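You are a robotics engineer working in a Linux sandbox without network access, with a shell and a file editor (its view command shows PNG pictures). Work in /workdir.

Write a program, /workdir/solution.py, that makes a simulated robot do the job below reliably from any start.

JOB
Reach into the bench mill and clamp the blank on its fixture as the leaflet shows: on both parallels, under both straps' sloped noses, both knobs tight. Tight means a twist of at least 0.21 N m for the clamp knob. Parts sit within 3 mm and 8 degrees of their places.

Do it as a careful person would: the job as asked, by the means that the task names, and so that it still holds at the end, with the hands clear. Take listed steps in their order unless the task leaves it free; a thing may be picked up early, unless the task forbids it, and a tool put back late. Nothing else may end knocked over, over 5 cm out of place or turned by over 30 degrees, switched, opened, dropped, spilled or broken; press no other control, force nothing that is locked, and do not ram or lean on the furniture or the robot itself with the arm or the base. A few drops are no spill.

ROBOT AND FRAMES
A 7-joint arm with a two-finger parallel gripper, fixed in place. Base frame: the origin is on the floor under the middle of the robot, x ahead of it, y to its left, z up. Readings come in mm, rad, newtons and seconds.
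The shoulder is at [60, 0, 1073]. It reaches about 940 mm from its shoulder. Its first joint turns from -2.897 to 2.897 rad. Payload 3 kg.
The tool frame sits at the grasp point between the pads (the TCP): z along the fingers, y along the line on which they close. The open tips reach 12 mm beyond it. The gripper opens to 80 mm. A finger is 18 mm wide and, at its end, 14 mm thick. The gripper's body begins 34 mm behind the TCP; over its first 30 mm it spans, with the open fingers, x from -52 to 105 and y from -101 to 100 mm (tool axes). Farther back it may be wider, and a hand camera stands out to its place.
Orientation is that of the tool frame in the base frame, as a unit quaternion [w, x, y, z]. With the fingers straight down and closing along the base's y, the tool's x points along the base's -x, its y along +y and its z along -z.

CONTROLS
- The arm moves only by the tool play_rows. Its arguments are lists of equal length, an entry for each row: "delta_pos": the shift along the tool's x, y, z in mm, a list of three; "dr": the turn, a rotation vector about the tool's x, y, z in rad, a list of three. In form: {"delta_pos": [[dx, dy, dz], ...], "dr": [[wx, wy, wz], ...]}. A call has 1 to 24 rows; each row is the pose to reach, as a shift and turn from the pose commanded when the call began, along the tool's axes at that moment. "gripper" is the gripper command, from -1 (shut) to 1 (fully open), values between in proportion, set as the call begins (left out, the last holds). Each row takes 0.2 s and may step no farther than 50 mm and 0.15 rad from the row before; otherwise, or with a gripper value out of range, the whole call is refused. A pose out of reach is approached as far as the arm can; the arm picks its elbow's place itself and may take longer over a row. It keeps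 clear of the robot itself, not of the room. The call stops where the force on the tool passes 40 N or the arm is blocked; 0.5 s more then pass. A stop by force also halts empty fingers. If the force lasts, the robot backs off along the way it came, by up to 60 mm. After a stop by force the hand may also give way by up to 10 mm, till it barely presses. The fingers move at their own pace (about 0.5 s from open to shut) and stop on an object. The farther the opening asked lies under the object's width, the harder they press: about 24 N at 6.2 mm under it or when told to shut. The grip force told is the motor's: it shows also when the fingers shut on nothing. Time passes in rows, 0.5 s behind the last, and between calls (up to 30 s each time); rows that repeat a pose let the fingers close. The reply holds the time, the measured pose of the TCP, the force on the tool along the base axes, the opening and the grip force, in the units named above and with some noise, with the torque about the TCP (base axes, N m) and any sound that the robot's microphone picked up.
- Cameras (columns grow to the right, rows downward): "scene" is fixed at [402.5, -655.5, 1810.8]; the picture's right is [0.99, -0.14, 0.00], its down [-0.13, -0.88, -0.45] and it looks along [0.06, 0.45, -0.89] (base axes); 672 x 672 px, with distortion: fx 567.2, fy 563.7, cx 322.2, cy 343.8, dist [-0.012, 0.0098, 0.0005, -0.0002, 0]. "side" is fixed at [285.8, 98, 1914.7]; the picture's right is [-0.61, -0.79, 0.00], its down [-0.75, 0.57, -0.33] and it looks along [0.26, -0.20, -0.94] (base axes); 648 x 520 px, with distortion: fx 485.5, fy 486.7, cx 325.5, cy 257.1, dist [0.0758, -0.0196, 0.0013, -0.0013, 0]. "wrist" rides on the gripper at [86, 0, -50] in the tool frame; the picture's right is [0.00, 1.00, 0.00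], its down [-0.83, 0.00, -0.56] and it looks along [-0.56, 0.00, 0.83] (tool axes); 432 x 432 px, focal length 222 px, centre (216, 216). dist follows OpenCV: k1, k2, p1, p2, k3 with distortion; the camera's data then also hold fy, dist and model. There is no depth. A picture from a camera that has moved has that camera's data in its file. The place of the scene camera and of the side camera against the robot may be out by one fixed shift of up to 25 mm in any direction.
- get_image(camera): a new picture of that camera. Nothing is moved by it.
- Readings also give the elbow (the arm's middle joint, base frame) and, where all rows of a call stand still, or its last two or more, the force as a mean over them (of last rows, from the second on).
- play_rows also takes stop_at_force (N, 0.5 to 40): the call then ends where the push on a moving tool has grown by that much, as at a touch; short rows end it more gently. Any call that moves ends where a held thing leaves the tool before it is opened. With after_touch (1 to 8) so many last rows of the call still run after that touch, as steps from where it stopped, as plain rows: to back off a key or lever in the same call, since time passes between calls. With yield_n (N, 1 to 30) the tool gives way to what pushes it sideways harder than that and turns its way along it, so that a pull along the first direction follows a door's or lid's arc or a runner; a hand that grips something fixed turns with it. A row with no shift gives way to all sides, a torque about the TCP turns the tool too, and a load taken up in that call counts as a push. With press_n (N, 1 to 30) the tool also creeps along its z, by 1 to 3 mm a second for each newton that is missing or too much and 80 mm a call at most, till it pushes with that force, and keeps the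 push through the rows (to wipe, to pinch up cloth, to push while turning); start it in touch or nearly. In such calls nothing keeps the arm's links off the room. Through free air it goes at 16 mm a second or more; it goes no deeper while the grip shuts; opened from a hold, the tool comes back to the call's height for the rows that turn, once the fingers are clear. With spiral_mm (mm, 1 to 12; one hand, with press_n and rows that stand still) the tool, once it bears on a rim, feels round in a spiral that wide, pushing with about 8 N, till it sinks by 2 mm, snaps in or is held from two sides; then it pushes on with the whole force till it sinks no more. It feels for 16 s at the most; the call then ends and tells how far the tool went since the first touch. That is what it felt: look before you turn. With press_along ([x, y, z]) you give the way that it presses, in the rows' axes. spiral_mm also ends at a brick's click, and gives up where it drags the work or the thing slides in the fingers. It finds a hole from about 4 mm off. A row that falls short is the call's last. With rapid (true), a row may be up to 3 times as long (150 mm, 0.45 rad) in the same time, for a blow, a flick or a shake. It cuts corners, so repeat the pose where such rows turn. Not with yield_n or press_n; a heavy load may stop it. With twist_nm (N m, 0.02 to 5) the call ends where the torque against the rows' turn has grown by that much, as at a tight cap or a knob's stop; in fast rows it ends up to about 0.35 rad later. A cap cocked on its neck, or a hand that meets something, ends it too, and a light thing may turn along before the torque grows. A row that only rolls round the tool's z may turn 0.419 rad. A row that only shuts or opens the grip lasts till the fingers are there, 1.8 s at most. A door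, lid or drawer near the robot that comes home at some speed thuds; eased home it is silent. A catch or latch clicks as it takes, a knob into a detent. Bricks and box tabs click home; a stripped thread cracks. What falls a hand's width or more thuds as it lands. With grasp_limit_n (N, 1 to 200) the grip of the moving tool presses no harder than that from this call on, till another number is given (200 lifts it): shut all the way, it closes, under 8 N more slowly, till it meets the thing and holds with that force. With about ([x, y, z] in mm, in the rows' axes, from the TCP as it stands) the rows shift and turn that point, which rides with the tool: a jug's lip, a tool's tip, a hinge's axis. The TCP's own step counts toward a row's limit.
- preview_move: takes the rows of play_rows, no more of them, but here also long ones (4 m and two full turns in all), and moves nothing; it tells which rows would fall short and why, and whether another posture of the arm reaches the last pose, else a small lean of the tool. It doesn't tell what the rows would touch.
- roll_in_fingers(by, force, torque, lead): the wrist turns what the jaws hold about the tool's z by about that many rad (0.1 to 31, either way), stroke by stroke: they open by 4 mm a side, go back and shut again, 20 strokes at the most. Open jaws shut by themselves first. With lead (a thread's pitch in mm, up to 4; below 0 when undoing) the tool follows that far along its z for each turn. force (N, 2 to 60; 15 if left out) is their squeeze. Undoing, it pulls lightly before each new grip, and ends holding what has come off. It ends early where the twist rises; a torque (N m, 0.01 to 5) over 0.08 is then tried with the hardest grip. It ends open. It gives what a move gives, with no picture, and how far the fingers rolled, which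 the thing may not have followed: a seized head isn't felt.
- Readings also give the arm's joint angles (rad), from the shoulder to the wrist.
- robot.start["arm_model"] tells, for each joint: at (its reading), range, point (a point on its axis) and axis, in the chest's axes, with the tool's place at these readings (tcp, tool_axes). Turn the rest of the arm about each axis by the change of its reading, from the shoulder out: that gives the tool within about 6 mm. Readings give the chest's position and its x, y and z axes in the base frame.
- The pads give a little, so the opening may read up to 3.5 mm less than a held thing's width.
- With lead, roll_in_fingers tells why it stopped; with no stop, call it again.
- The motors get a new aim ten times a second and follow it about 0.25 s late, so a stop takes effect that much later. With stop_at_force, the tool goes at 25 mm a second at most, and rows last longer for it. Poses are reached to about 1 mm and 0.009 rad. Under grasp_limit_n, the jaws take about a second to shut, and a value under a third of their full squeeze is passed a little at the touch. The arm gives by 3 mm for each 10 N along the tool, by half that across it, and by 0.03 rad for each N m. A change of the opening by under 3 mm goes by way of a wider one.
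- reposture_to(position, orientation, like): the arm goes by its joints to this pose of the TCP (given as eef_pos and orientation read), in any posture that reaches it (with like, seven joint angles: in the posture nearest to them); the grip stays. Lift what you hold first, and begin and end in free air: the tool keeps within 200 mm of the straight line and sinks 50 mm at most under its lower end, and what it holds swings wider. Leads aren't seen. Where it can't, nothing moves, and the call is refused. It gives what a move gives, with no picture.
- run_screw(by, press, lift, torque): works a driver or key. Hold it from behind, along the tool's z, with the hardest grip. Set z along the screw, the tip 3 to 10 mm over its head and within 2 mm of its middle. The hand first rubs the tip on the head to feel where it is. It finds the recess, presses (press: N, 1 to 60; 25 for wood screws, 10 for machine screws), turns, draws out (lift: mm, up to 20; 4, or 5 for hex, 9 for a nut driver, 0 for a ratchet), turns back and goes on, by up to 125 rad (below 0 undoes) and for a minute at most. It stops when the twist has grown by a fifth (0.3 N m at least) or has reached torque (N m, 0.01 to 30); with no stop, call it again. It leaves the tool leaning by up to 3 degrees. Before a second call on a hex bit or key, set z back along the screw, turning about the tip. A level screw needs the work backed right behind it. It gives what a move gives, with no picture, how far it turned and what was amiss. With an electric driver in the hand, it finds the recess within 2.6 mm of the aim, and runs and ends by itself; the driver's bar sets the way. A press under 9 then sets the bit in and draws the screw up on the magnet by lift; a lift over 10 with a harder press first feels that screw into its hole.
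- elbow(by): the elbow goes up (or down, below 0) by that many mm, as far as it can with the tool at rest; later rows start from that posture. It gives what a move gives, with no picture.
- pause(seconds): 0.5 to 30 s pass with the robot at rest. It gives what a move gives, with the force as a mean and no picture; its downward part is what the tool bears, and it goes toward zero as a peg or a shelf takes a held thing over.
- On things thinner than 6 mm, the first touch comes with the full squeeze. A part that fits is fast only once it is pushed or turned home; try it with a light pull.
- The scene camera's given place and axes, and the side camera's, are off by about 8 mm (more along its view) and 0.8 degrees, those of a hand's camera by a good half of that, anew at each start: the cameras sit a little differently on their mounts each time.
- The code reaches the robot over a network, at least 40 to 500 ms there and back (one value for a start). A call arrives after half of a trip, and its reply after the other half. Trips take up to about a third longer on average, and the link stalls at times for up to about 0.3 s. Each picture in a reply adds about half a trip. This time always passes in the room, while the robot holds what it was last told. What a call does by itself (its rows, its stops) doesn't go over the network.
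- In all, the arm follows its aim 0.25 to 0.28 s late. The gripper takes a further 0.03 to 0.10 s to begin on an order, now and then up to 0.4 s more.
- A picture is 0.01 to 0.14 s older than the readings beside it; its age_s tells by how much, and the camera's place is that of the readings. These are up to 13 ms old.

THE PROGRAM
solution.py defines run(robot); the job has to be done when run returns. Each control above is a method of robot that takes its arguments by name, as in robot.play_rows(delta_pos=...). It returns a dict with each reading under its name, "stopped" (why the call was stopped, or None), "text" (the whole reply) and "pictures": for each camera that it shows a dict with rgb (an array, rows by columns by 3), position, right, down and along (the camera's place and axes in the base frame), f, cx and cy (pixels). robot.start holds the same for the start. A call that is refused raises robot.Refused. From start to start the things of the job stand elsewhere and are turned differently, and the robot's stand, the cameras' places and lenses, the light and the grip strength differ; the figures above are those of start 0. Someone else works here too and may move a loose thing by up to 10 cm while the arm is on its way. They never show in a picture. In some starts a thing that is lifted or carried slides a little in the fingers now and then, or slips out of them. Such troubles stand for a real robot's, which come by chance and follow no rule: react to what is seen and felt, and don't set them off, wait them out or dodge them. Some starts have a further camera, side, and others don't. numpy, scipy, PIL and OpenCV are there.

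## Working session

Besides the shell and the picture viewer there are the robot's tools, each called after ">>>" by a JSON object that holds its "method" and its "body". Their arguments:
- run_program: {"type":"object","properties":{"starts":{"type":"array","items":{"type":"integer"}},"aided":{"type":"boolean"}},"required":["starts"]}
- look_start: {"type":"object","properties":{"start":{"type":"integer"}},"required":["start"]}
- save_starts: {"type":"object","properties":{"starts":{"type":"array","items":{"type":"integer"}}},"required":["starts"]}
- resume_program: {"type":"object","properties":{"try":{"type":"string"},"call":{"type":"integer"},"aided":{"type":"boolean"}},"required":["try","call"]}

Start 0 reads:
t: 0.0
eef_pos: [483.8, 28.5, 1137.3]
orientation: [0.0, 0.0, 1.0, 0.0]
wrist_force: [-0.4, 0.6, -0.1]
ft_torque: [0.01, -0.05, 0.01]
width: 80.3
grasp_force: 0.1
joint angles: [0.052, -0.417, 0.012, 2.33, 0.005, 1.229, 0.063]
elbow: [6.3, -1.1, 1392.7]
chest position: [-0.1, 0.1, 1073.0]
chest axes: [[1.0, 0.0, 0.0], [0.0, 1.0, 0.0], [0.0, 0.0, 1.0]]
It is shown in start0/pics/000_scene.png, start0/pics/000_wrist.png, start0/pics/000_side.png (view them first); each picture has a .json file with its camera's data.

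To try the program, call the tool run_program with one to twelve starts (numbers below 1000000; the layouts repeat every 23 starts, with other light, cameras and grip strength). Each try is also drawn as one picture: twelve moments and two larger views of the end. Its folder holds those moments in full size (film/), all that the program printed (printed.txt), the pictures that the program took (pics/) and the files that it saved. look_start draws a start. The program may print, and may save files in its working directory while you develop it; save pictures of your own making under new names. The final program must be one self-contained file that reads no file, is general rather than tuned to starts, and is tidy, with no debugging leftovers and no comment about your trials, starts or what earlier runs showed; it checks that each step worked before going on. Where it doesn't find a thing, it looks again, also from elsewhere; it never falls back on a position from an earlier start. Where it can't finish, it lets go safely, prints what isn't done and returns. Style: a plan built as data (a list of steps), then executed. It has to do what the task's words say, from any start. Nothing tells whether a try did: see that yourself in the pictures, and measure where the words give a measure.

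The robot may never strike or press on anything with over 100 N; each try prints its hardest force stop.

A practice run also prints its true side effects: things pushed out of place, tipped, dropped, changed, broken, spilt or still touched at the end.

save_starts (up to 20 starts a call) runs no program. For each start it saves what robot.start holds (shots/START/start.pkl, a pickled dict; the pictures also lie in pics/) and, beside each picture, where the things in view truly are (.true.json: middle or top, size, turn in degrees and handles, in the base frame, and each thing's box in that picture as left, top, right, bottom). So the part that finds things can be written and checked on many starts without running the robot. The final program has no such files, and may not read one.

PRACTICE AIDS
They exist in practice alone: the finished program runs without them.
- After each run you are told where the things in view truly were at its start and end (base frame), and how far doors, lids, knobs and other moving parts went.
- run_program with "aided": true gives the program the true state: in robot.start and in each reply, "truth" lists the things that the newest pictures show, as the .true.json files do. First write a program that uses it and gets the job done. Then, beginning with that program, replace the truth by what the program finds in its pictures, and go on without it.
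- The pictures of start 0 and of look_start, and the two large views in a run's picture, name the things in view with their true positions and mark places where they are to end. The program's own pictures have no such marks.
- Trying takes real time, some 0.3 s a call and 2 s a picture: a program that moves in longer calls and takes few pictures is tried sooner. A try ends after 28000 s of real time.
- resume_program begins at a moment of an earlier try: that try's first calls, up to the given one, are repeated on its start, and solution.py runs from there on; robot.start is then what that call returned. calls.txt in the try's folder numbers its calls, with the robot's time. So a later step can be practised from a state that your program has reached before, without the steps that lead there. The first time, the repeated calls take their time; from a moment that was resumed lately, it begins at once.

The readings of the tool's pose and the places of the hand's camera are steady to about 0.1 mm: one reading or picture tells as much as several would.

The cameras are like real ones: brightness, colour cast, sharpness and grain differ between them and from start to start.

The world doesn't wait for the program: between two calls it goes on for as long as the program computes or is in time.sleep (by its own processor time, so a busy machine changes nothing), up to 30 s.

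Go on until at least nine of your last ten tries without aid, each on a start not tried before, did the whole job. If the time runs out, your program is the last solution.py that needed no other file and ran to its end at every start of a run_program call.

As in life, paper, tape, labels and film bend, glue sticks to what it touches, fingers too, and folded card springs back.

```bash
cd /workdir; ls -laR . | head -50; for f in start0/pics/*.json; do echo $f; cat $f; echo; done
```

```text
.:
total 16
drwxr-xr-x  4 agent agent 4096 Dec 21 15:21 .
drwxr-xr-x 22 root  root  4096 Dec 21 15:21 ..
drwxr-xr-x  2 agent agent 4096 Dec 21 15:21 pics
drwxr-xr-x  3 agent agent 4096 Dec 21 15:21 start0

./pics:
total 8
drwxr-xr-x 2 agent agent 4096 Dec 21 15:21 .
drwxr-xr-x 4 agent agent 4096 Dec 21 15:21 ..

./start0:
total 12
drwxr-xr-x 3 agent agent 4096 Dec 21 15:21 .
drwxr-xr-x 4 agent agent 4096 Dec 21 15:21 ..
drwxr-xr-x 2 agent agent 4096 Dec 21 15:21 pics

./start0/pics:
total 1192
drwxr-xr-x 2 agent agent   4096 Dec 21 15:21 .
drwxr-xr-x 3 agent agent   4096 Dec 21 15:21 ..
-rw-r--r-- 1 agent agent    275 Jan  1  1970 000_scene.json
-rw-r--r-- 1 agent agent 517120 Jan  1  1970 000_scene.png
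-rw-r--r-- 1 agent agent    274 Jan  1  1970 000_side.json
-rw-r--r-- 1 agent agent 422514 Jan  1  1970 000_side.png
-rw-r--r-- 1 agent agent    194 Jan  1  1970 000_wrist.json
-rw-r--r-- 1 agent agent 251290 Jan  1  1970 000_wrist.png
start0/pics/000_scene.json
{"position": [402.5, -655.5, 1810.8], "right": [0.9896, -0.1437, 0.0], "down": [-0.1283, -0.8833, -0.4508], "along": [0.0648, 0.4462, -0.8926], "f": 567.2, "cx": 322.2, "cy": 343.8, "fy": 563.7, "dist": [-0.012, 0.0098, 0.0005, -0.0002, 0], "model": "radial", "age_s": 0.045}
start0/pics/000_side.json
{"position": [285.8, 98.0, 1914.7], "right": [-0.6072, -0.7946, 0.0], "down": [-0.7497, 0.5729, -0.3313], "along": [0.2632, -0.2012, -0.9435], "f": 485.5, "cx": 325.5, "cy": 257.1, "fy": 486.7, "dist": [0.0758, -0.0196, 0.0013, -0.0013, 0], "model": "radial", "age_s": 0.05}
start0/pics/000_wrist.json
{"position": [396.6, 29.0, 1188.3], "right": [-0.0001, 1.0, -0.0003], "down": [0.8268, 0.0002, 0.5625], "along": [0.5625, -0.0002, -0.8268], "f": 222.3, "cx": 216.0, "cy": 216.0, "age_s": 0.055}
```

View /workdir/start0/pics/000_scene.png

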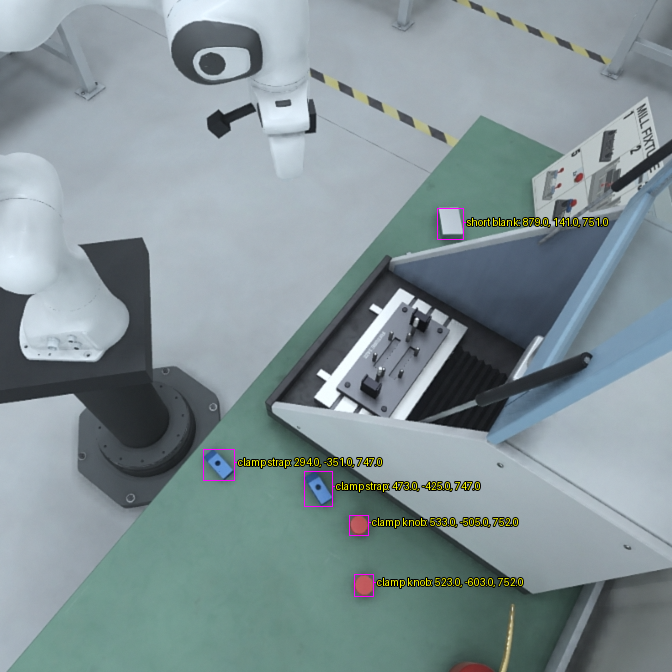

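View /workdir/start0/pics/000_wrist.png

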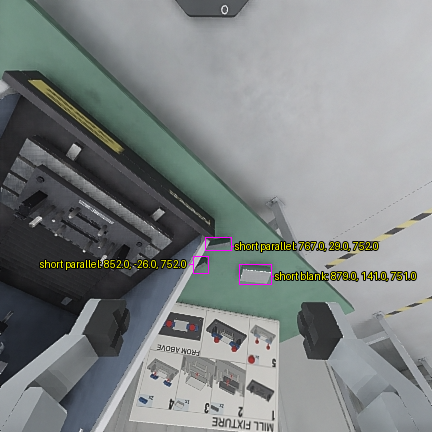

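View /workdir/start0/pics/000_side.png

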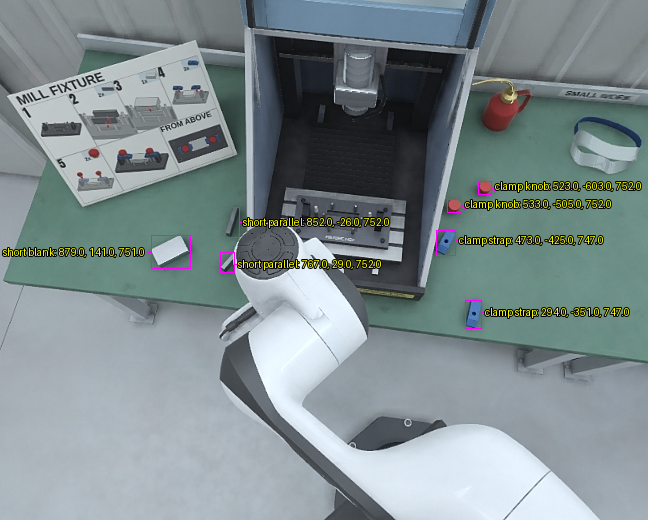

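>>> {"method": "save_starts", "body": {"starts": [0,1,2,3,4,5,6,7,8,9,10,11]}}

```text
shots/0: start.pkl, pics/000_scene.true.json, pics/000_wrist.true.json, pics/000_side.true.json
shots/1: start.pkl, pics/000_scene.true.json, pics/000_wrist.true.json, pics/000_side.true.json
shots/2: start.pkl, pics/000_scene.true.json, pics/000_wrist.true.json, pics/000_side.true.json
shots/3: start.pkl, pics/000_scene.true.json, pics/000_wrist.true.json, pics/000_side.true.json
shots/4: start.pkl, pics/000_scene.true.json, pics/000_wrist.true.json, pics/000_side.true.json
shots/5: start.pkl, pics/000_scene.true.json, pics/000_wrist.true.json, pics/000_side.true.json
shots/6: start.pkl, pics/000_scene.true.json, pics/000_wrist.true.json, pics/000_side.true.json
shots/7: start.pkl, pics/000_scene.true.json, pics/000_wrist.true.json, pics/000_side.true.json
shots/8: start.pkl, pics/000_scene.true.json, pics/000_wrist.true.json, pics/000_side.true.json
shots/9: start.pkl, pics/000_scene.true.json, pics/000_wrist.true.json, pics/000_side.true.json
shots/10: start.pkl, pics/000_scene.true.json, pics/000_wrist.true.json, pics/000_side.true.json
shots/11: start.pkl, pics/000_scene.true.json, pics/000_wrist.true.json, pics/000_side.true.json
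```

```bash
cd /workdir; nproc; free -g; python3 -c "import cv2, numpy, scipy, sys; print(cv2.__version__, numpy.__version__, scipy.__version__, sys.version)"; pip list 2>/dev/null | head -50
```

```text
2
               total        used        free      shared  buff/cache   available
Mem:               3           0           3           0           0           3
Swap:              0           0           0
4.12.0 2.3.5 1.16.1 3.13.15 (main, Aug  5 2026, 12:25:43) [GCC 15.3.0]
```

>>> {"method": "save_starts", "body": {"starts": [12,13,14,15,16,17,18,19,20,21,22]}}

```text
shots/12: start.pkl, pics/000_scene.true.json, pics/000_wrist.true.json, pics/000_side.true.json
shots/13: start.pkl, pics/000_scene.true.json, pics/000_wrist.true.json, pics/000_side.true.json
shots/14: start.pkl, pics/000_scene.true.json, pics/000_wrist.true.json, pics/000_side.true.json
shots/15: start.pkl, pics/000_scene.true.json, pics/000_wrist.true.json, pics/000_side.true.json
shots/16: start.pkl, pics/000_scene.true.json, pics/000_wrist.true.json, pics/000_side.true.json
shots/17: start.pkl, pics/000_scene.true.json, pics/000_wrist.true.json, pics/000_side.true.json
shots/18: start.pkl, pics/000_scene.true.json, pics/000_wrist.true.json, pics/000_side.true.json
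shots/19: start.pkl, pics/000_scene.true.json, pics/000_wrist.true.json, pics/000_side.true.json
shots/20: start.pkl, pics/000_scene.true.json, pics/000_wrist.true.json, pics/000_side.true.json
shots/21: start.pkl, pics/000_scene.true.json, pics/000_wrist.true.json, pics/000_side.true.json
shots/22: start.pkl, pics/000_scene.true.json, pics/000_wrist.true.json, pics/000_side.true.json
```

```bash
cd /workdir; ls -R shots/0; for f in shots/0/pics/*.true.json; do echo $f; cat $f; echo; done; python3 -c "
import pickle
d=pickle.load(open('shots/0/start.pkl','rb'))
for k,v in d.items():
    if k=='pictures':
        for c,p in v.items(): print(c,{a:(b if a!='rgb' else b.shape) for a,b in p.items()})
    else: print(k,':',v)
"
```

```text
shots/0:
pics
start.pkl

shots/0/pics:
000_scene.json
000_scene.png
000_scene.true.json
000_side.json
000_side.png
000_side.true.json
000_wrist.json
000_wrist.png
000_wrist.true.json
shots/0/pics/000_scene.true.json
{"time_s": 0.0, "things": [{"name": "short blank", "centre": [879.0, 141.0, 751.0], "size": [80.0, 48.0, 22.0], "yaw": 82.0, "tilt": 0, "foot_top_z": [740.0, 762.0], "box": [437, 208, 463, 239]}, {"name": "short parallel", "centre": [767.0, 29.0, 752.0], "size": [76.0, 12.0, 24.0], "yaw": 105.0, "tilt": 0, "foot_top_z": [740.0, 764.0]}, {"name": "clamp strap", "centre": [473.0, -425.0, 747.0], "size": [61.0, 24.0, 14.0], "yaw": -67.0, "tilt": 0, "foot_top_z": [740.0, 754.0], "box": [304, 471, 332, 506]}, {"name": "short parallel", "centre": [852.0, -26.0, 752.0], "size": [76.0, 12.0, 24.0], "yaw": -50.0, "tilt": 0, "foot_top_z": [740.0, 764.0]}, {"name": "clamp strap", "centre": [294.0, -351.0, 747.0], "size": [61.0, 24.0, 14.0], "yaw": -55.0, "tilt": 0, "foot_top_z": [740.0, 754.0], "box": [203, 449, 234, 480]}, {"name": "clamp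 knob", "centre": [533.0, -505.0, 752.0], "size": [32.0, 32.0, 25.0], "yaw": -101.0, "tilt": 0, "foot_top_z": [740.0, 765.0], "box": [349, 515, 368, 535]}, {"name": "clamp knob", "centre": [523.0, -603.0, 752.0], "size": [32.0, 32.0, 25.0], "yaw": -39.0, "tilt": 0, "foot_top_z": [740.0, 765.0], "box": [354, 574, 373, 596]}]}
shots/0/pics/000_side.true.json
{"time_s": 0.0, "things": [{"name": "short blank", "centre": [879.0, 141.0, 751.0], "size": [80.0, 48.0, 22.0], "yaw": 82.0, "tilt": 0, "foot_top_z": [740.0, 762.0], "box": [151, 235, 190, 268]}, {"name": "short parallel", "centre": [767.0, 29.0, 752.0], "size": [76.0, 12.0, 24.0], "yaw": 105.0, "tilt": 0, "foot_top_z": [740.0, 764.0], "box": [220, 252, 234, 272]}, {"name": "clamp strap", "centre": [473.0, -425.0, 747.0], "size": [61.0, 24.0, 14.0], "yaw": -67.0, "tilt": 0, "foot_top_z": [740.0, 754.0], "box": [436, 230, 455, 255]}, {"name": "short parallel", "centre": [852.0, -26.0, 752.0], "size": [76.0, 12.0, 24.0], "yaw": -50.0, "tilt": 0, "foot_top_z": [740.0, 764.0], "box": [225, 207, 239, 237]}, {"name": "clamp strap", "centre": [294.0, -351.0, 747.0], "size": [61.0, 24.0, 14.0], "yaw": -55.0, "tilt": 0, "foot_top_z": [740.0, 754.0], "box": [465, 300, 481, 328]}, {"name": "clamp knob", "centre": [533.0, -505.0, 752.0], "size": [32.0, 32.0, 25.0], "yaw": -101.0, "tilt": 0, "foot_top_z": [740.0, 765.0], "box": [447, 199, 461, 212]}, {"name": "clamp knob", "centre": [523.0, -603.0, 752.0], "size": [32.0, 32.0, 25.0], "yaw": -39.0, "tilt": 0, "foot_top_z": [740.0, 765.0], "box": [478, 181, 491, 194]}]}
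shots/0/pics/000_wrist.true.json
{"time_s": 0.0, "things": [{"name": "short blank", "centre": [879.0, 141.0, 751.0], "size": [80.0, 48.0, 22.0], "yaw": 82.0, "tilt": 0, "foot_top_z": [740.0, 762.0], "box": [239, 264, 271, 284]}, {"name": "short parallel", "centre": [767.0, 29.0, 752.0], "size": [76.0, 12.0, 24.0], "yaw": 105.0, "tilt": 0, "foot_top_z": [740.0, 764.0], "box": [205, 237, 231, 250]}, {"name": "clamp strap", "centre": [473.0, -425.0, 747.0], "size": [61.0, 24.0, 14.0], "yaw": -67.0, "tilt": 0, "foot_top_z": [740.0, 754.0]}, {"name": "short parallel", "centre": [852.0, -26.0, 752.0], "size": [76.0, 12.0, 24.0], "yaw": -50.0, "tilt": 0, "foot_top_z": [740.0, 764.0], "box": [193, 256, 208, 273]}, {"name": "clamp strap", "centre": [294.0, -351.0, 747.0], "size": [61.0, 24.0, 14.0], "yaw": -55.0, "tilt": 0, "foot_top_z": [740.0, 754.0]}, {"name": "clamp knob", "centre": [533.0, -505.0, 752.0], "size": [32.0, 32.0, 25.0], "yaw": -101.0, "tilt": 0, "foot_top_z": [740.0, 765.0]}, {"name": "clamp knob", "centre": [523.0, -603.0, 752.0], "size": [32.0, 32.0, 25.0], "yaw": -39.0, "tilt": 0, "foot_top_z": [740.0, 765.0]}]}
stopped : None
text : t: 0.0
eef_pos: [483.8, 28.5, 1137.3]
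orientation: [0.0, 0.0, 1.0, 0.0]
wrist_force: [-0.4, 0.6, -0.1]
ft_torque: [0.01, -0.05, 0.01]
width: 80.3
grasp_force: 0.1
joint angles: [0.052, -0.417, 0.012, 2.33, 0.005, 1.229, 0.063]
elbow: [6.3, -1.1, 1392.7]
chest position: [-0.1, 0.1, 1073.0]
chest axes: [[1.0, 0.0, 0.0], [0.0, 1.0, 0.0], [0.0, 0.0, 1.0]]
t : 0.0
eef_pos : [483.8, 28.5, 1137.3]
orientation : [0.0, 0.0, 1.0, 0.0]
wrist_force : [-0.4, 0.6, -0.1]
ft_torque : [0.01, -0.05, 0.01]
width : 80.3
grasp_force : 0.1
joint angles : [0.052, -0.417, 0.012, 2.33, 0.005, 1.229, 0.063]
elbow : [6.3, -1.1, 1392.7]
chest position : [-0.1, 0.1, 1073.0]
chest axes : [[1.0, 0.0, 0.0], [0.0, 1.0, 0.0], [0.0, 0.0, 1.0]]
scene {'position': array([ 402.5, -655.5, 1810.8]), 'right': array([ 0.9896, -0.1437,  0.    ]), 'down': array([-0.1283, -0.8833, -0.4508]), 'along': array([ 0.0648,  0.4462, -0.8926]), 'f': 567.2, 'cx': 322.2, 'cy': 343.8, 'fy': 563.7, 'dist': array([-0.012 ,  0.0098,  0.0005, -0.0002,  0.    ]), 'model': 'radial', 'age_s': 0.045, 'rgb': (672, 672, 3)}
wrist {'position': array([ 396.6,   29. , 1188.3]), 'right': array([-1.e-04,  1.e+00, -3.e-04]), 'down': array([8.268e-01, 2.000e-04, 5.625e-01]), 'along': array([ 5.625e-01, -2.000e-04, -8.268e-01]), 'f': 222.3, 'cx': 216.0, 'cy': 216.0, 'age_s': 0.055, 'rgb': (432, 432, 3)}
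side {'position': array([ 285.8,   98. , 1914.7]), 'right': array([-0.6072, -0.7946,  0.    ]), 'down': array([-0.7497,  0.5729, -0.3313]), 'along': array([ 0.2632, -0.2012, -0.9435]), 'f': 485.5, 'cx': 325.5, 'cy': 257.1, 'fy': 486.7, 'dist': array([ 0.0758, -0.0196,  0.0013, -0.0013,  0.    ]), 'model': 'radial', 'age_s': 0.05, 'rgb': (520, 648, 3)}
arm_model : {'at': [0.05271, -0.41748, 0.01274, 2.33036, 0.00541, 1.22854, 0.06266], 'range': [[-2.86234, 2.86234], [-1.72788, 1.72788], [-2.86234, 2.86234], [0.10472, 3.03687], [-2.86234, 2.86234], [-0.57596, 3.12414], [-3.64774, 2.07694]], 'point': [[60.0, 0.0, 0.0], [60.0, 0.0, 0.0], [-68.0, -6.8, 288.9], [7.3, -1.7, 322.3], [395.9, 23.0, 271.2], [395.9, 23.0, 271.2], [483.8, 28.5, 164.2]], 'axis': [[0.0, 0.0, 1.0], [-0.0527, 0.9986, 0.0], [-0.4049, -0.0214, 0.9141], [-0.0643, 0.9979, -0.0051], [0.9402, 0.0588, -0.3355], [-0.0625, 0.998, 0.0], [0.0001, 0.0, -1.0]], 'slides': [False, False, False, False, False, False, False], 'tcp': [483.8, 28.5, 64.2], 'tool_axes': [[-1.0, 0.0001, -0.0001], [0.0001, 1.0, 0.0], [0.0001, 0.0, -1.0]]}
```

```bash
cd /workdir; mkdir -p tools view; cat > tools/mont.py <<'E'
import sys, cv2, numpy as np
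def mont(files, out, cols=3, w=660):
    ims=[]
    for f in files:
        im=cv2.imread(f) if isinstance(f,str) else f
        if im is None: im=np.zeros((10,10,3),np.uint8)
        s=w/max(im.shape[:2]); im=cv2.resize(im,None,fx=s,fy=s,interpolation=cv2.INTER_CUBIC if s>1 else cv2.INTER_AREA)
        c=np.zeros((w,w,3),np.uint8); c[:im.shape[0],:im.shape[1]]=im[:w,:w]
        if isinstance(f,str): cv2.putText(c,f[-34:],(3,14),0,0.45,(0,255,255),1)
        ims.append(c)
    while len(ims)%cols: ims.append(np.zeros((w,w,3),np.uint8))
    cv2.imwrite(out,np.vstack([np.hstack(ims[i:i+cols]) for i in range(0,len(ims),cols)]))
if __name__=='__main__':
    mont(sys.argv[4:],sys.argv[1],int(sys.argv[2]),int(sys.argv[3]))
E
python3 tools/mont.py view/m1.png 4 480 shots/{0,1,2,3,4,5,6,7,8,9,10,11}/pics/000_scene.png
python3 tools/mont.py view/m2.png 4 480 shots/{12,13,14,15,16,17,18,19,20,21,22}/pics/000_scene.png
python3 - <<'E'
import json,pickle
for s in range(23):
    d=pickle.load(open(f'shots/{s}/start.pkl','rb'))
    print(s,d['eef_pos'],d['chest position'],list(d['pictures']))
    th={}
    for c in d['pictures']:
        for t in json.load(open(f'shots/{s}/pics/000_{c}.true.json'))['things']:
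            th[(t['name'],tuple(t['centre']))]=t
    for k in sorted(th): t=th[k]; print('    ',t['name'],t['centre'],t['size'],t['yaw'],t['tilt'])
E
```

```text
0 [483.8, 28.5, 1137.3] [-0.1, 0.1, 1073.0] ['scene', 'wrist', 'side']
     clamp knob [523.0, -603.0, 752.0] [32.0, 32.0, 25.0] -39.0 0
     clamp knob [533.0, -505.0, 752.0] [32.0, 32.0, 25.0] -101.0 0
     clamp strap [294.0, -351.0, 747.0] [61.0, 24.0, 14.0] -55.0 0
     clamp strap [473.0, -425.0, 747.0] [61.0, 24.0, 14.0] -67.0 0
     short blank [879.0, 141.0, 751.0] [80.0, 48.0, 22.0] 82.0 0
     short parallel [767.0, 29.0, 752.0] [76.0, 12.0, 24.0] 105.0 0
     short parallel [852.0, -26.0, 752.0] [76.0, 12.0, 24.0] -50.0 0
1 [273.1, 456.7, 1124.6] [-0.1, -0.1, 1073.0] ['scene', 'wrist', 'side']
     clamp knob [631.0, -20.0, 752.0] [32.0, 32.0, 25.0] -152.0 0
     clamp knob [640.0, 91.0, 752.0] [32.0, 32.0, 25.0] 105.0 0
     clamp strap [473.0, 83.0, 747.0] [61.0, 24.0, 14.0] -152.0 0
     clamp strap [555.0, 147.0, 747.0] [61.0, 24.0, 14.0] -149.0 0
     short blank [365.0, 699.0, 751.0] [80.0, 48.0, 22.0] -86.0 0
     short parallel [359.0, 518.0, 752.0] [76.0, 12.0, 24.0] 93.0 0
     short parallel [485.0, 667.0, 752.0] [76.0, 12.0, 24.0] 61.0 0
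2 [238.4, 401.8, 1099.0] [-0.1, -0.1, 1072.9] ['scene', 'wrist', 'side']
     clamp knob [323.0, 88.0, 752.0] [32.0, 32.0, 25.0] 6.0 0
     clamp knob [429.0, -128.0, 752.0] [32.0, 32.0, 25.0] -27.0 0
     clamp strap [357.0, 23.0, 747.0] [61.0, 24.0, 14.0] -42.0 0
     short blank [405.0, 693.0, 751.0] [80.0, 48.0, 22.0] -43.0 0
     short parallel [296.0, 669.0, 752.0] [76.0, 12.0, 24.0] 141.0 0
     short parallel [420.0, 598.0, 752.0] [76.0, 12.0, 24.0] 151.0 0
3 [387.9, 394.6, 1142.3] [-0.2, -0.0, 1073.1] ['scene', 'wrist', 'side']
     clamp knob [409.0, -64.0, 752.0] [32.0, 32.0, 25.0] 47.0 0
     clamp knob [411.0, 15.0, 752.0] [32.0, 32.0, 25.0] -75.0 0
     clamp strap [518.0, -45.0, 747.0] [61.0, 24.0, 14.0] -2.0 0
     clamp strap [669.0, -26.0, 747.0] [61.0, 24.0, 14.0] 77.0 0
     short blank [512.0, 699.0, 751.0] [80.0, 48.0, 22.0] 18.0 0
     short parallel [437.0, 599.0, 752.0] [76.0, 12.0, 24.0] -60.0 0
     short parallel [575.0, 497.0, 752.0] [76.0, 12.0, 24.0] -116.0 0
4 [-74.6, -422.0, 1183.9] [-0.0, -0.1, 1073.0] ['scene', 'wrist', 'side']
     clamp knob [144.0, -778.0, 752.0] [32.0, 32.0, 25.0] 34.0 0
     clamp knob [176.0, -581.0, 752.0] [32.0, 32.0, 25.0] 24.0 0
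     clamp strap [65.0, -691.0, 747.0] [61.0, 24.0, 14.0] 39.0 0
     clamp strap [244.0, -771.0, 747.0] [61.0, 24.0, 14.0] 146.0 0
     short blank [594.0, -192.0, 751.0] [80.0, 48.0, 22.0] 130.0 0
     short parallel [478.0, -238.0, 752.0] [76.0, 12.0, 24.0] -145.0 0
     short parallel [766.0, -357.0, 752.0] [76.0, 12.0, 24.0] 133.0 0
5 [151.0, 532.7, 1186.5] [0.1, 0.0, 1073.2] ['scene', 'wrist', 'side']
     clamp knob [657.0, 83.0, 752.0] [32.0, 32.0, 25.0] 155.0 0
     clamp knob [689.0, 299.0, 752.0] [32.0, 32.0, 25.0] 46.0 0
     clamp strap [522.0, 155.0, 747.0] [61.0, 24.0, 14.0] -63.0 0
     clamp strap [654.0, 177.0, 747.0] [61.0, 24.0, 14.0] 46.0 0
     short blank [165.0, 392.0, 751.0] [80.0, 48.0, 22.0] -43.0 0
     short parallel [51.0, 518.0, 752.0] [76.0, 12.0, 24.0] 114.0 0
     short parallel [145.0, 580.0, 752.0] [76.0, 12.0, 24.0] -166.0 0
6 [-10.0, -429.4, 1186.8] [-0.0, -0.2, 1073.1] ['scene', 'wrist', 'side']
     clamp knob [-22.0, -663.0, 752.0] [32.0, 32.0, 25.0] 22.0 0
     clamp knob [128.0, -523.0, 752.0] [32.0, 32.0, 25.0] -28.0 0
     clamp strap [71.0, -385.0, 747.0] [61.0, 24.0, 14.0] 168.0 0
     clamp strap [162.0, -649.0, 747.0] [61.0, 24.0, 14.0] 145.0 0
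     short blank [835.0, -420.0, 751.0] [80.0, 48.0, 22.0] 110.0 0
     short parallel [684.0, -344.0, 752.0] [76.0, 12.0, 24.0] -171.0 0
     short parallel [714.0, -521.0, 752.0] [76.0, 12.0, 24.0] 81.0 0
7 [525.0, -13.8, 1116.9] [0.0, 0.0, 1073.1] ['scene', 'wrist', 'side']
     clamp knob [462.0, -72.0, 752.0] [32.0, 32.0, 25.0] -12.0 0
     clamp knob [628.0, -10.0, 752.0] [32.0, 32.0, 25.0] -66.0 0
     clamp strap [395.0, 148.0, 747.0] [61.0, 24.0, 14.0] 82.0 0
     clamp strap [547.0, -126.0, 747.0] [61.0, 24.0, 14.0] -76.0 0
     short blank [556.0, 720.0, 751.0] [80.0, 48.0, 22.0] -19.0 0
     short parallel [482.0, 521.0, 752.0] [76.0, 12.0, 24.0] 52.0 0
     short parallel [630.0, 501.0, 752.0] [76.0, 12.0, 24.0] 7.0 0
8 [455.8, -197.3, 1112.1] [0.0, -0.0, 1073.1] ['scene', 'wrist', 'side']
     clamp knob [310.0, -90.0, 752.0] [32.0, 32.0, 25.0] 17.0 0
     clamp knob [316.0, -272.0, 752.0] [32.0, 32.0, 25.0] -139.0 0
     clamp strap [319.0, -429.0, 747.0] [61.0, 24.0, 14.0] 40.0 0
     clamp strap [373.0, -220.0, 747.0] [61.0, 24.0, 14.0] -161.0 0
     short blank [769.0, 176.0, 751.0] [80.0, 48.0, 22.0] 41.0 0
     short parallel [531.0, 98.0, 752.0] [76.0, 12.0, 24.0] -146.0 0
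     short parallel [840.0, -26.0, 752.0] [76.0, 12.0, 24.0] 141.0 0
9 [383.3, 212.3, 1128.3] [0.1, -0.1, 1073.0] ['scene', 'wrist', 'side']
     clamp knob [644.0, 189.0, 752.0] [32.0, 32.0, 25.0] 11.0 0
     clamp knob [719.0, 201.0, 752.0] [32.0, 32.0, 25.0] -40.0 0
     clamp strap [366.0, 419.0, 747.0] [61.0, 24.0, 14.0] 137.0 0
     clamp strap [740.0, 273.0, 747.0] [61.0, 24.0, 14.0] 64.0 0
     short blank [193.0, 843.0, 751.0] [80.0, 48.0, 22.0] 58.0 0
     short parallel [259.0, 751.0, 752.0] [76.0, 12.0, 24.0] -145.0 0
     short parallel [390.0, 751.0, 752.0] [76.0, 12.0, 24.0] 37.0 0
10 [424.4, 350.4, 1127.6] [-0.0, -0.1, 1073.0] ['scene', 'wrist', 'side']
     clamp knob [451.0, 247.0, 752.0] [32.0, 32.0, 25.0] 116.0 0
     clamp knob [471.0, 101.0, 752.0] [32.0, 32.0, 25.0] 146.0 0
     clamp strap [530.0, 274.0, 747.0] [61.0, 24.0, 14.0] 120.0 0
     clamp strap [682.0, 285.0, 747.0] [61.0, 24.0, 14.0] 56.0 0
     short blank [-10.0, 787.0, 751.0] [80.0, 48.0, 22.0] -12.0 0
     short parallel [-90.0, 675.0, 752.0] [76.0, 12.0, 24.0] 14.0 0
     short parallel [89.0, 677.0, 752.0] [76.0, 12.0, 24.0] 99.0 0
11 [407.6, 27.2, 1103.9] [-0.1, -0.1, 1073.3] ['scene', 'wrist', 'side']
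     clamp knob [423.0, -474.0, 752.0] [32.0, 32.0, 25.0] -18.0 0
     clamp knob [535.0, -558.0, 752.0] [32.0, 32.0, 25.0] -142.0 0
     clamp strap [305.0, -557.0, 747.0] [61.0, 24.0, 14.0] -171.0 0
     clamp strap [358.0, -365.0, 747.0] [61.0, 24.0, 14.0] -61.0 0
     short blank [938.0, -43.0, 751.0] [80.0, 48.0, 22.0] -81.0 0
     short parallel [850.0, 4.0, 752.0] [76.0, 12.0, 24.0] 6.0 0
     short parallel [877.0, -174.0, 752.0] [76.0, 12.0, 24.0] -52.0 0
12 [489.0, -58.2, 1100.0] [-0.0, 0.0, 1073.0] ['scene', 'wrist', 'side']
     clamp knob [573.0, 35.0, 752.0] [32.0, 32.0, 25.0] 29.0 0
     clamp knob [716.0, -27.0, 752.0] [32.0, 32.0, 25.0] -70.0 0
     clamp strap [439.0, 130.0, 747.0] [61.0, 24.0, 14.0] 40.0 0
     clamp strap [496.0, 39.0, 747.0] [61.0, 24.0, 14.0] -16.0 0
     short blank [499.0, 732.0, 751.0] [80.0, 48.0, 22.0] -12.0 0
     short parallel [560.0, 571.0, 752.0] [76.0, 12.0, 24.0] -26.0 0
     short parallel [622.0, 564.0, 752.0] [76.0, 12.0, 24.0] -93.0 0
13 [353.1, 133.1, 1165.1] [-0.0, 0.1, 1073.0] ['scene', 'wrist', 'side']
     clamp knob [652.0, 266.0, 752.0] [32.0, 32.0, 25.0] 32.0 0
     clamp knob [695.0, 446.0, 753.0] [32.0, 32.0, 25.0] -37.0 0
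     clamp strap [681.0, 177.0, 747.0] [61.0, 24.0, 14.0] -75.0 0
     clamp strap [852.0, 215.0, 747.0] [61.0, 24.0, 14.0] -125.0 0
     short blank [135.0, 709.0, 751.0] [80.0, 48.0, 22.0] 133.0 0
     short parallel [169.0, 806.0, 752.0] [76.0, 12.0, 24.0] -153.0 0
     short parallel [268.0, 702.0, 752.0] [76.0, 12.0, 24.0] -24.0 0
14 [442.5, 260.3, 1171.3] [-0.0, -0.1, 1073.0] ['scene', 'wrist', 'side']
     clamp knob [668.0, -250.0, 752.0] [32.0, 32.0, 25.0] -7.0 0
     clamp knob [738.0, -154.0, 752.0] [32.0, 32.0, 25.0] 29.0 0
     clamp strap [470.0, -211.0, 747.0] [61.0, 24.0, 14.0] 46.0 0
     clamp strap [542.0, -155.0, 747.0] [61.0, 24.0, 14.0] -68.0 0
     short blank [553.0, 396.0, 751.0] [80.0, 48.0, 22.0] 4.0 0
     short parallel [416.0, 351.0, 752.0] [76.0, 12.0, 24.0] -103.0 0
     short parallel [703.0, 349.0, 752.0] [76.0, 12.0, 24.0] -93.0 0
15 [167.1, 517.9, 1187.7] [-0.0, -0.0, 1073.1] ['scene', 'wrist', 'side']
     clamp knob [741.0, 232.0, 752.0] [32.0, 32.0, 25.0] 66.0 0
     clamp strap [516.0, 200.0, 747.0] [61.0, 24.0, 14.0] 17.0 0
     clamp strap [661.0, 305.0, 747.0] [61.0, 24.0, 14.0] 0.0 0
     short blank [112.0, 748.0, 751.0] [80.0, 48.0, 22.0] -171.0 0
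     short parallel [167.0, 595.0, 752.0] [76.0, 12.0, 24.0] 93.0 0
     short parallel [325.0, 747.0, 752.0] [76.0, 12.0, 24.0] -68.0 0
16 [295.8, -384.3, 1118.8] [0.0, 0.1, 1072.9] ['scene', 'wrist', 'side']
     clamp knob [419.0, -374.0, 752.0] [32.0, 32.0, 25.0] -169.0 0
     clamp knob [619.0, -397.0, 752.0] [32.0, 32.0, 25.0] 173.0 0
     clamp strap [350.0, -169.0, 747.0] [61.0, 24.0, 14.0] 102.0 0
     clamp strap [464.0, -276.0, 747.0] [61.0, 24.0, 14.0] -37.0 0
     short blank [866.0, 278.0, 751.0] [80.0, 48.0, 22.0] -107.0 0
     short parallel [626.0, 128.0, 752.0] [76.0, 12.0, 24.0] 47.0 0
     short parallel [784.0, 94.0, 752.0] [76.0, 12.0, 24.0] 130.0 0
17 [265.9, 405.7, 1134.0] [0.1, -0.0, 1073.0] ['scene', 'wrist', 'side']
     clamp knob [713.0, 120.0, 752.0] [32.0, 32.0, 25.0] 75.0 0
     clamp strap [659.0, 245.0, 747.0] [61.0, 24.0, 14.0] 83.0 0
     clamp strap [843.0, 142.0, 747.0] [61.0, 24.0, 14.0] 13.0 0
     short blank [163.0, 720.0, 751.0] [80.0, 48.0, 22.0] 163.0 0
     short parallel [241.0, 560.0, 752.0] [76.0, 12.0, 24.0] -123.0 0
     short parallel [306.0, 719.0, 752.0] [76.0, 12.0, 24.0] -94.0 0
18 [498.4, -57.3, 1196.8] [0.0, 0.1, 1073.0] ['scene', 'wrist', 'side']
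     clamp knob [469.0, -111.0, 752.0] [32.0, 32.0, 25.0] -2.0 0
     clamp knob [642.0, -51.0, 752.0] [32.0, 32.0, 25.0] -87.0 0
     clamp strap [624.0, -310.0, 747.0] [61.0, 24.0, 14.0] 50.0 0
     clamp strap [778.0, -101.0, 747.0] [61.0, 24.0, 14.0] 54.0 0
     short blank [593.0, 572.0, 751.0] [80.0, 48.0, 22.0] -9.0 0
     short parallel [433.0, 479.0, 752.0] [76.0, 12.0, 24.0] 112.0 0
     short parallel [625.0, 484.0, 752.0] [76.0, 12.0, 24.0] -23.0 0
19 [318.1, 352.9, 1111.5] [0.1, 0.0, 1073.0] ['scene', 'wrist', 'side']
     clamp knob [322.0, 234.0, 752.0] [32.0, 32.0, 25.0] 30.0 0
     clamp strap [405.0, 202.0, 747.0] [61.0, 24.0, 14.0] 34.0 0
     clamp strap [525.0, 266.0, 747.0] [61.0, 24.0, 14.0] -176.0 0
     short blank [16.0, 775.0, 751.0] [80.0, 48.0, 22.0] -63.0 0
     short parallel [-115.0, 708.0, 752.0] [76.0, 12.0, 24.0] -109.0 0
     short parallel [60.0, 678.0, 752.0] [76.0, 12.0, 24.0] -138.0 0
20 [446.3, 205.3, 1196.5] [0.0, -0.1, 1073.0] ['scene', 'wrist', 'side']
     clamp knob [474.0, 18.0, 752.0] [32.0, 32.0, 25.0] 43.0 0
     clamp knob [638.0, -212.0, 752.0] [32.0, 32.0, 25.0] -37.0 0
     clamp strap [566.0, -65.0, 747.0] [61.0, 24.0, 14.0] 48.0 0
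     clamp strap [649.0, -117.0, 747.0] [61.0, 24.0, 14.0] 33.0 0
     short blank [417.0, 661.0, 751.0] [80.0, 48.0, 22.0] -21.0 0
     short parallel [400.0, 318.0, 752.0] [76.0, 12.0, 24.0] 69.0 0
     short parallel [453.0, 534.0, 752.0] [76.0, 12.0, 24.0] -4.0 0
21 [523.3, 56.4, 1124.9] [0.0, 0.0, 1072.8] ['scene', 'wrist', 'side']
     clamp knob [330.0, -299.0, 752.0] [32.0, 32.0, 25.0] 119.0 0
     clamp knob [477.0, -553.0, 752.0] [32.0, 32.0, 25.0] 158.0 0
     clamp strap [256.0, -466.0, 747.0] [61.0, 24.0, 14.0] 120.0 0
     clamp strap [269.0, -326.0, 747.0] [61.0, 24.0, 14.0] -63.0 0
     short blank [688.0, 28.0, 751.0] [80.0, 48.0, 22.0] 161.0 0
     short parallel [754.0, 59.0, 752.0] [76.0, 12.0, 24.0] 130.0 0
     short parallel [856.0, 71.0, 752.0] [76.0, 12.0, 24.0] 121.0 0
22 [541.1, -60.6, 1174.7] [-0.0, -0.1, 1072.9] ['scene', 'wrist', 'side']
     clamp knob [398.0, -84.0, 752.0] [32.0, 32.0, 25.0] 110.0 0
     clamp knob [617.0, -437.0, 752.0] [32.0, 32.0, 25.0] 136.0 0
     clamp strap [218.0, -314.0, 747.0] [61.0, 24.0, 14.0] -29.0 0
     clamp strap [527.0, -339.0, 747.0] [61.0, 24.0, 14.0] -45.0 0
     short blank [863.0, 351.0, 751.0] [80.0, 48.0, 22.0] 40.0 0
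     short parallel [799.0, 177.0, 752.0] [76.0, 12.0, 24.0] 161.0 0
     short parallel [903.0, 236.0, 752.0] [76.0, 12.0, 24.0] 7.0 0
```

View /workdir/view/m1.png

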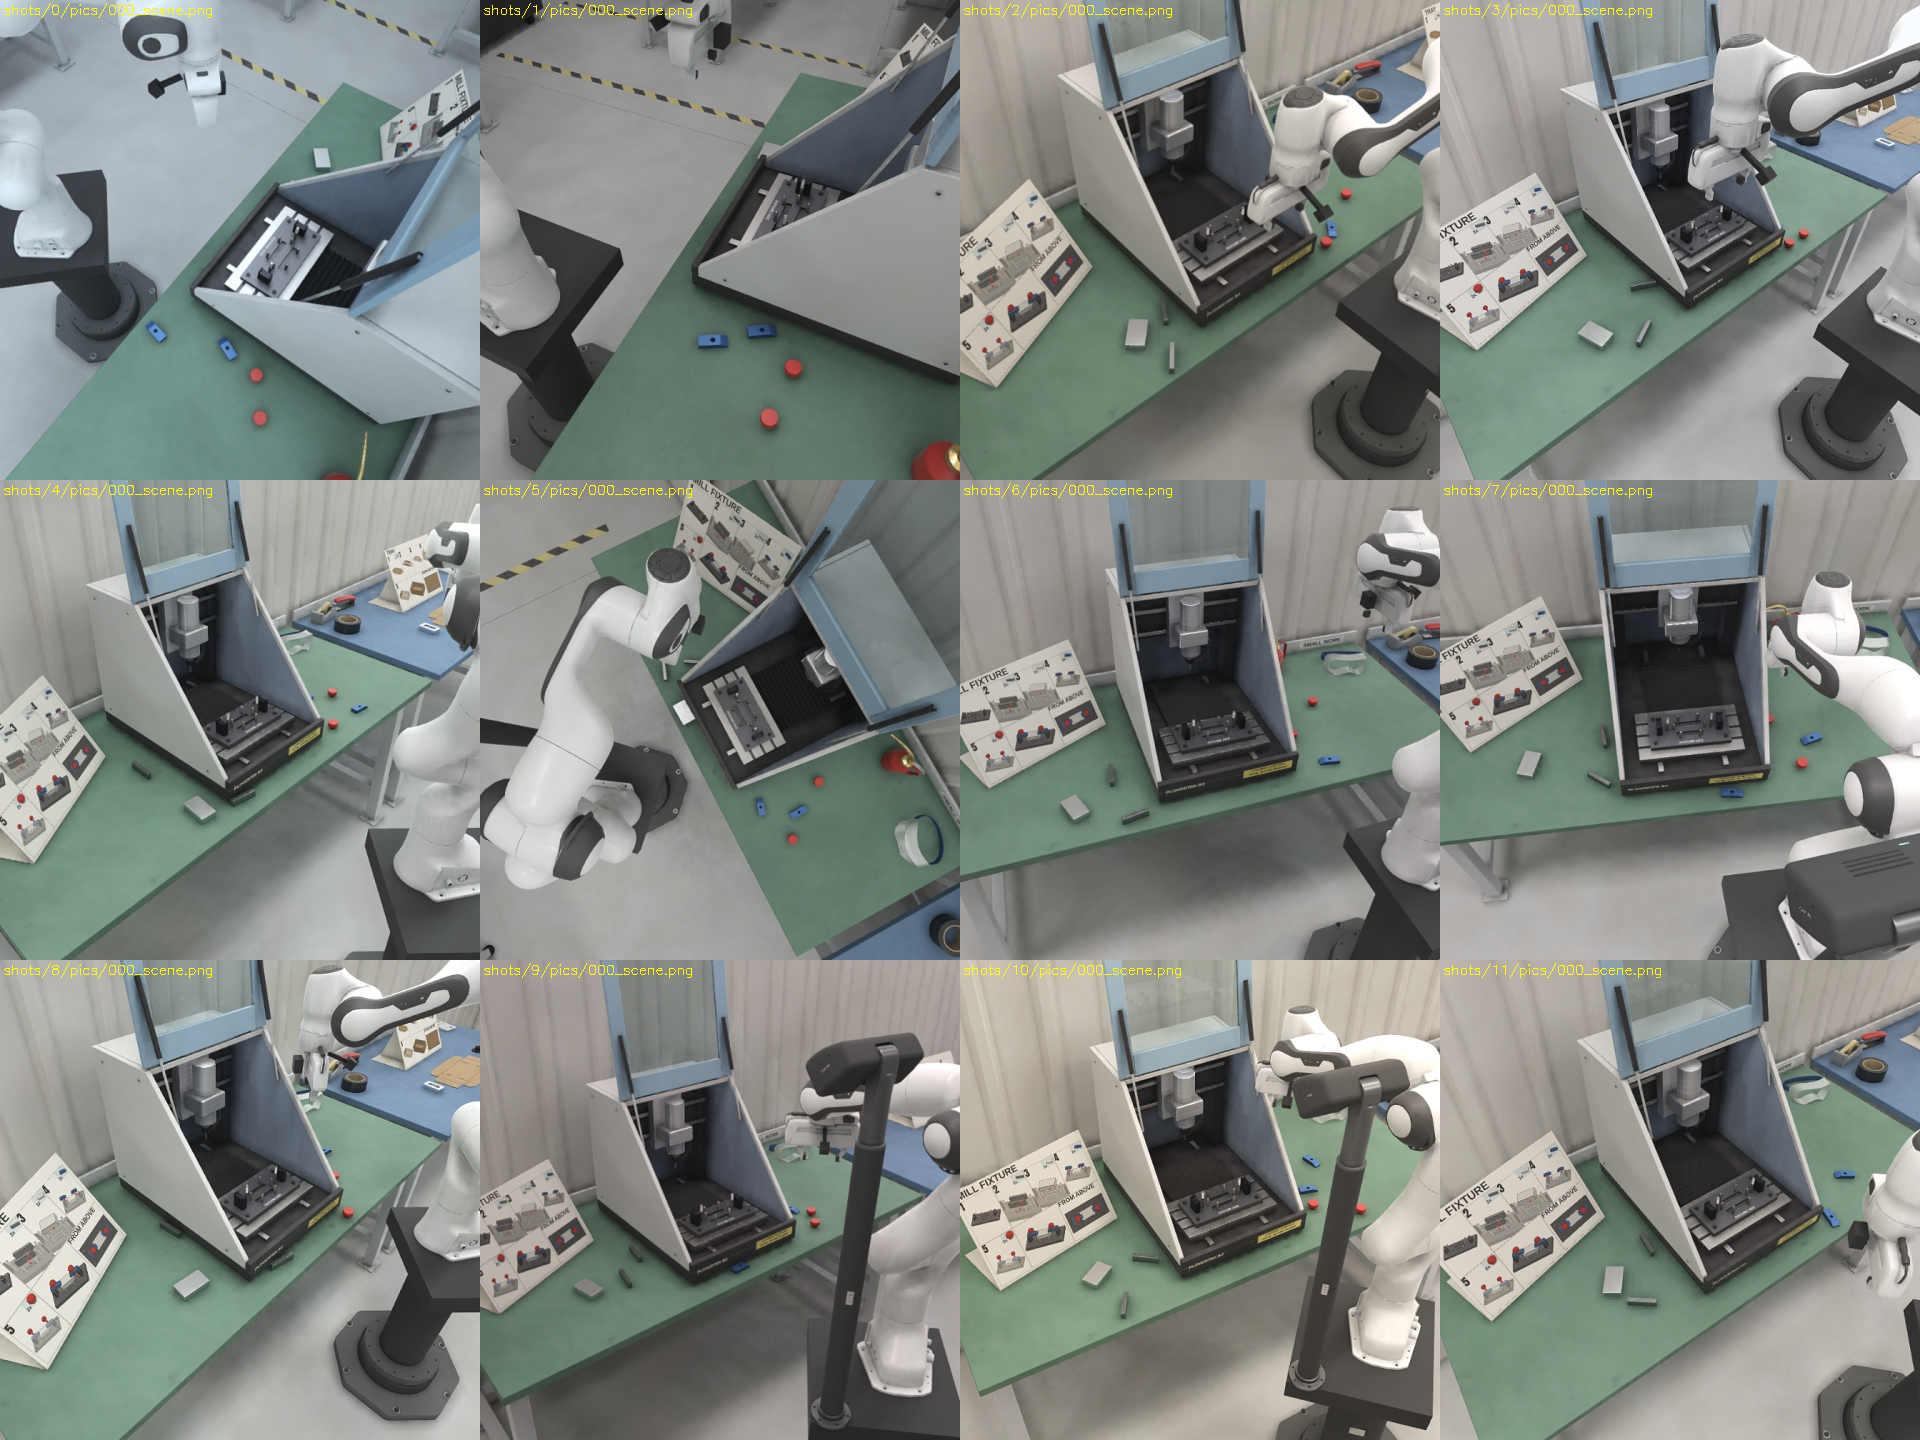

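View /workdir/view/m2.png

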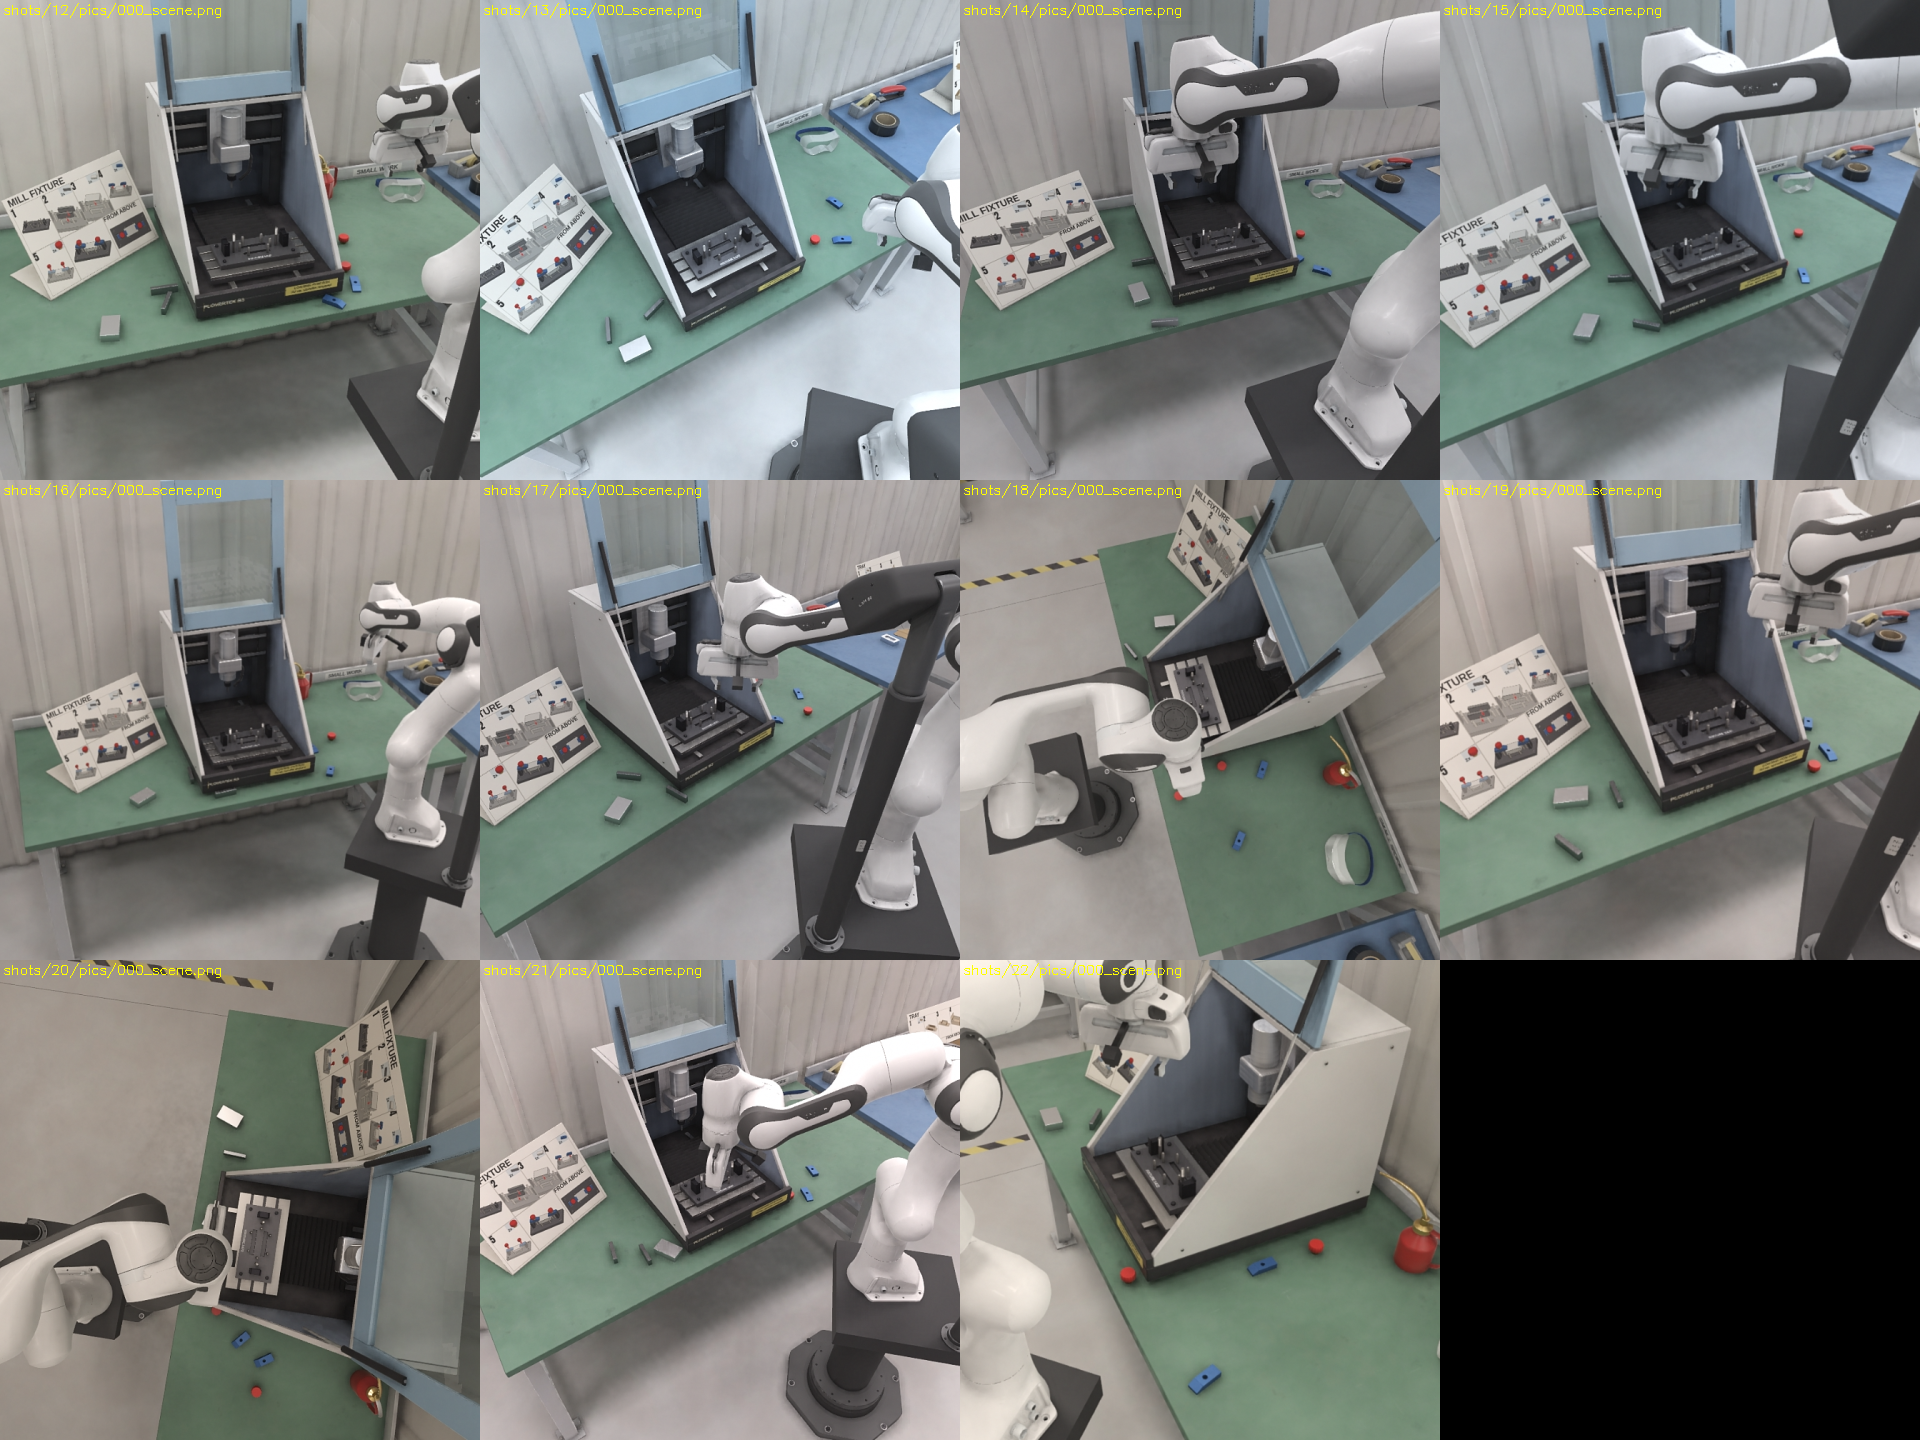

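```bash
cd /workdir; python3 tools/mont.py view/m1.png 4 480 shots/{0,1,2,3,4,5,6,7,8,9,10,11}/pics/000_side.png
python3 tools/mont.py view/m2.png 4 480 shots/{12,13,14,15,16,17,18,19,20,21,22}/pics/000_side.png
python3 - <<'E'
import cv2
im=cv2.imread('shots/19/pics/000_scene.png')[200:490,0:230]
im2=cv2.imread('shots/12/pics/000_scene.png')[170:460,0:230]
import numpy as np
cv2.imwrite('view/leaf.png',cv2.resize(np.hstack([im,im2]),None,fx=4,fy=4,interpolation=cv2.INTER_CUBIC))
E
```

```text
(no output)
```

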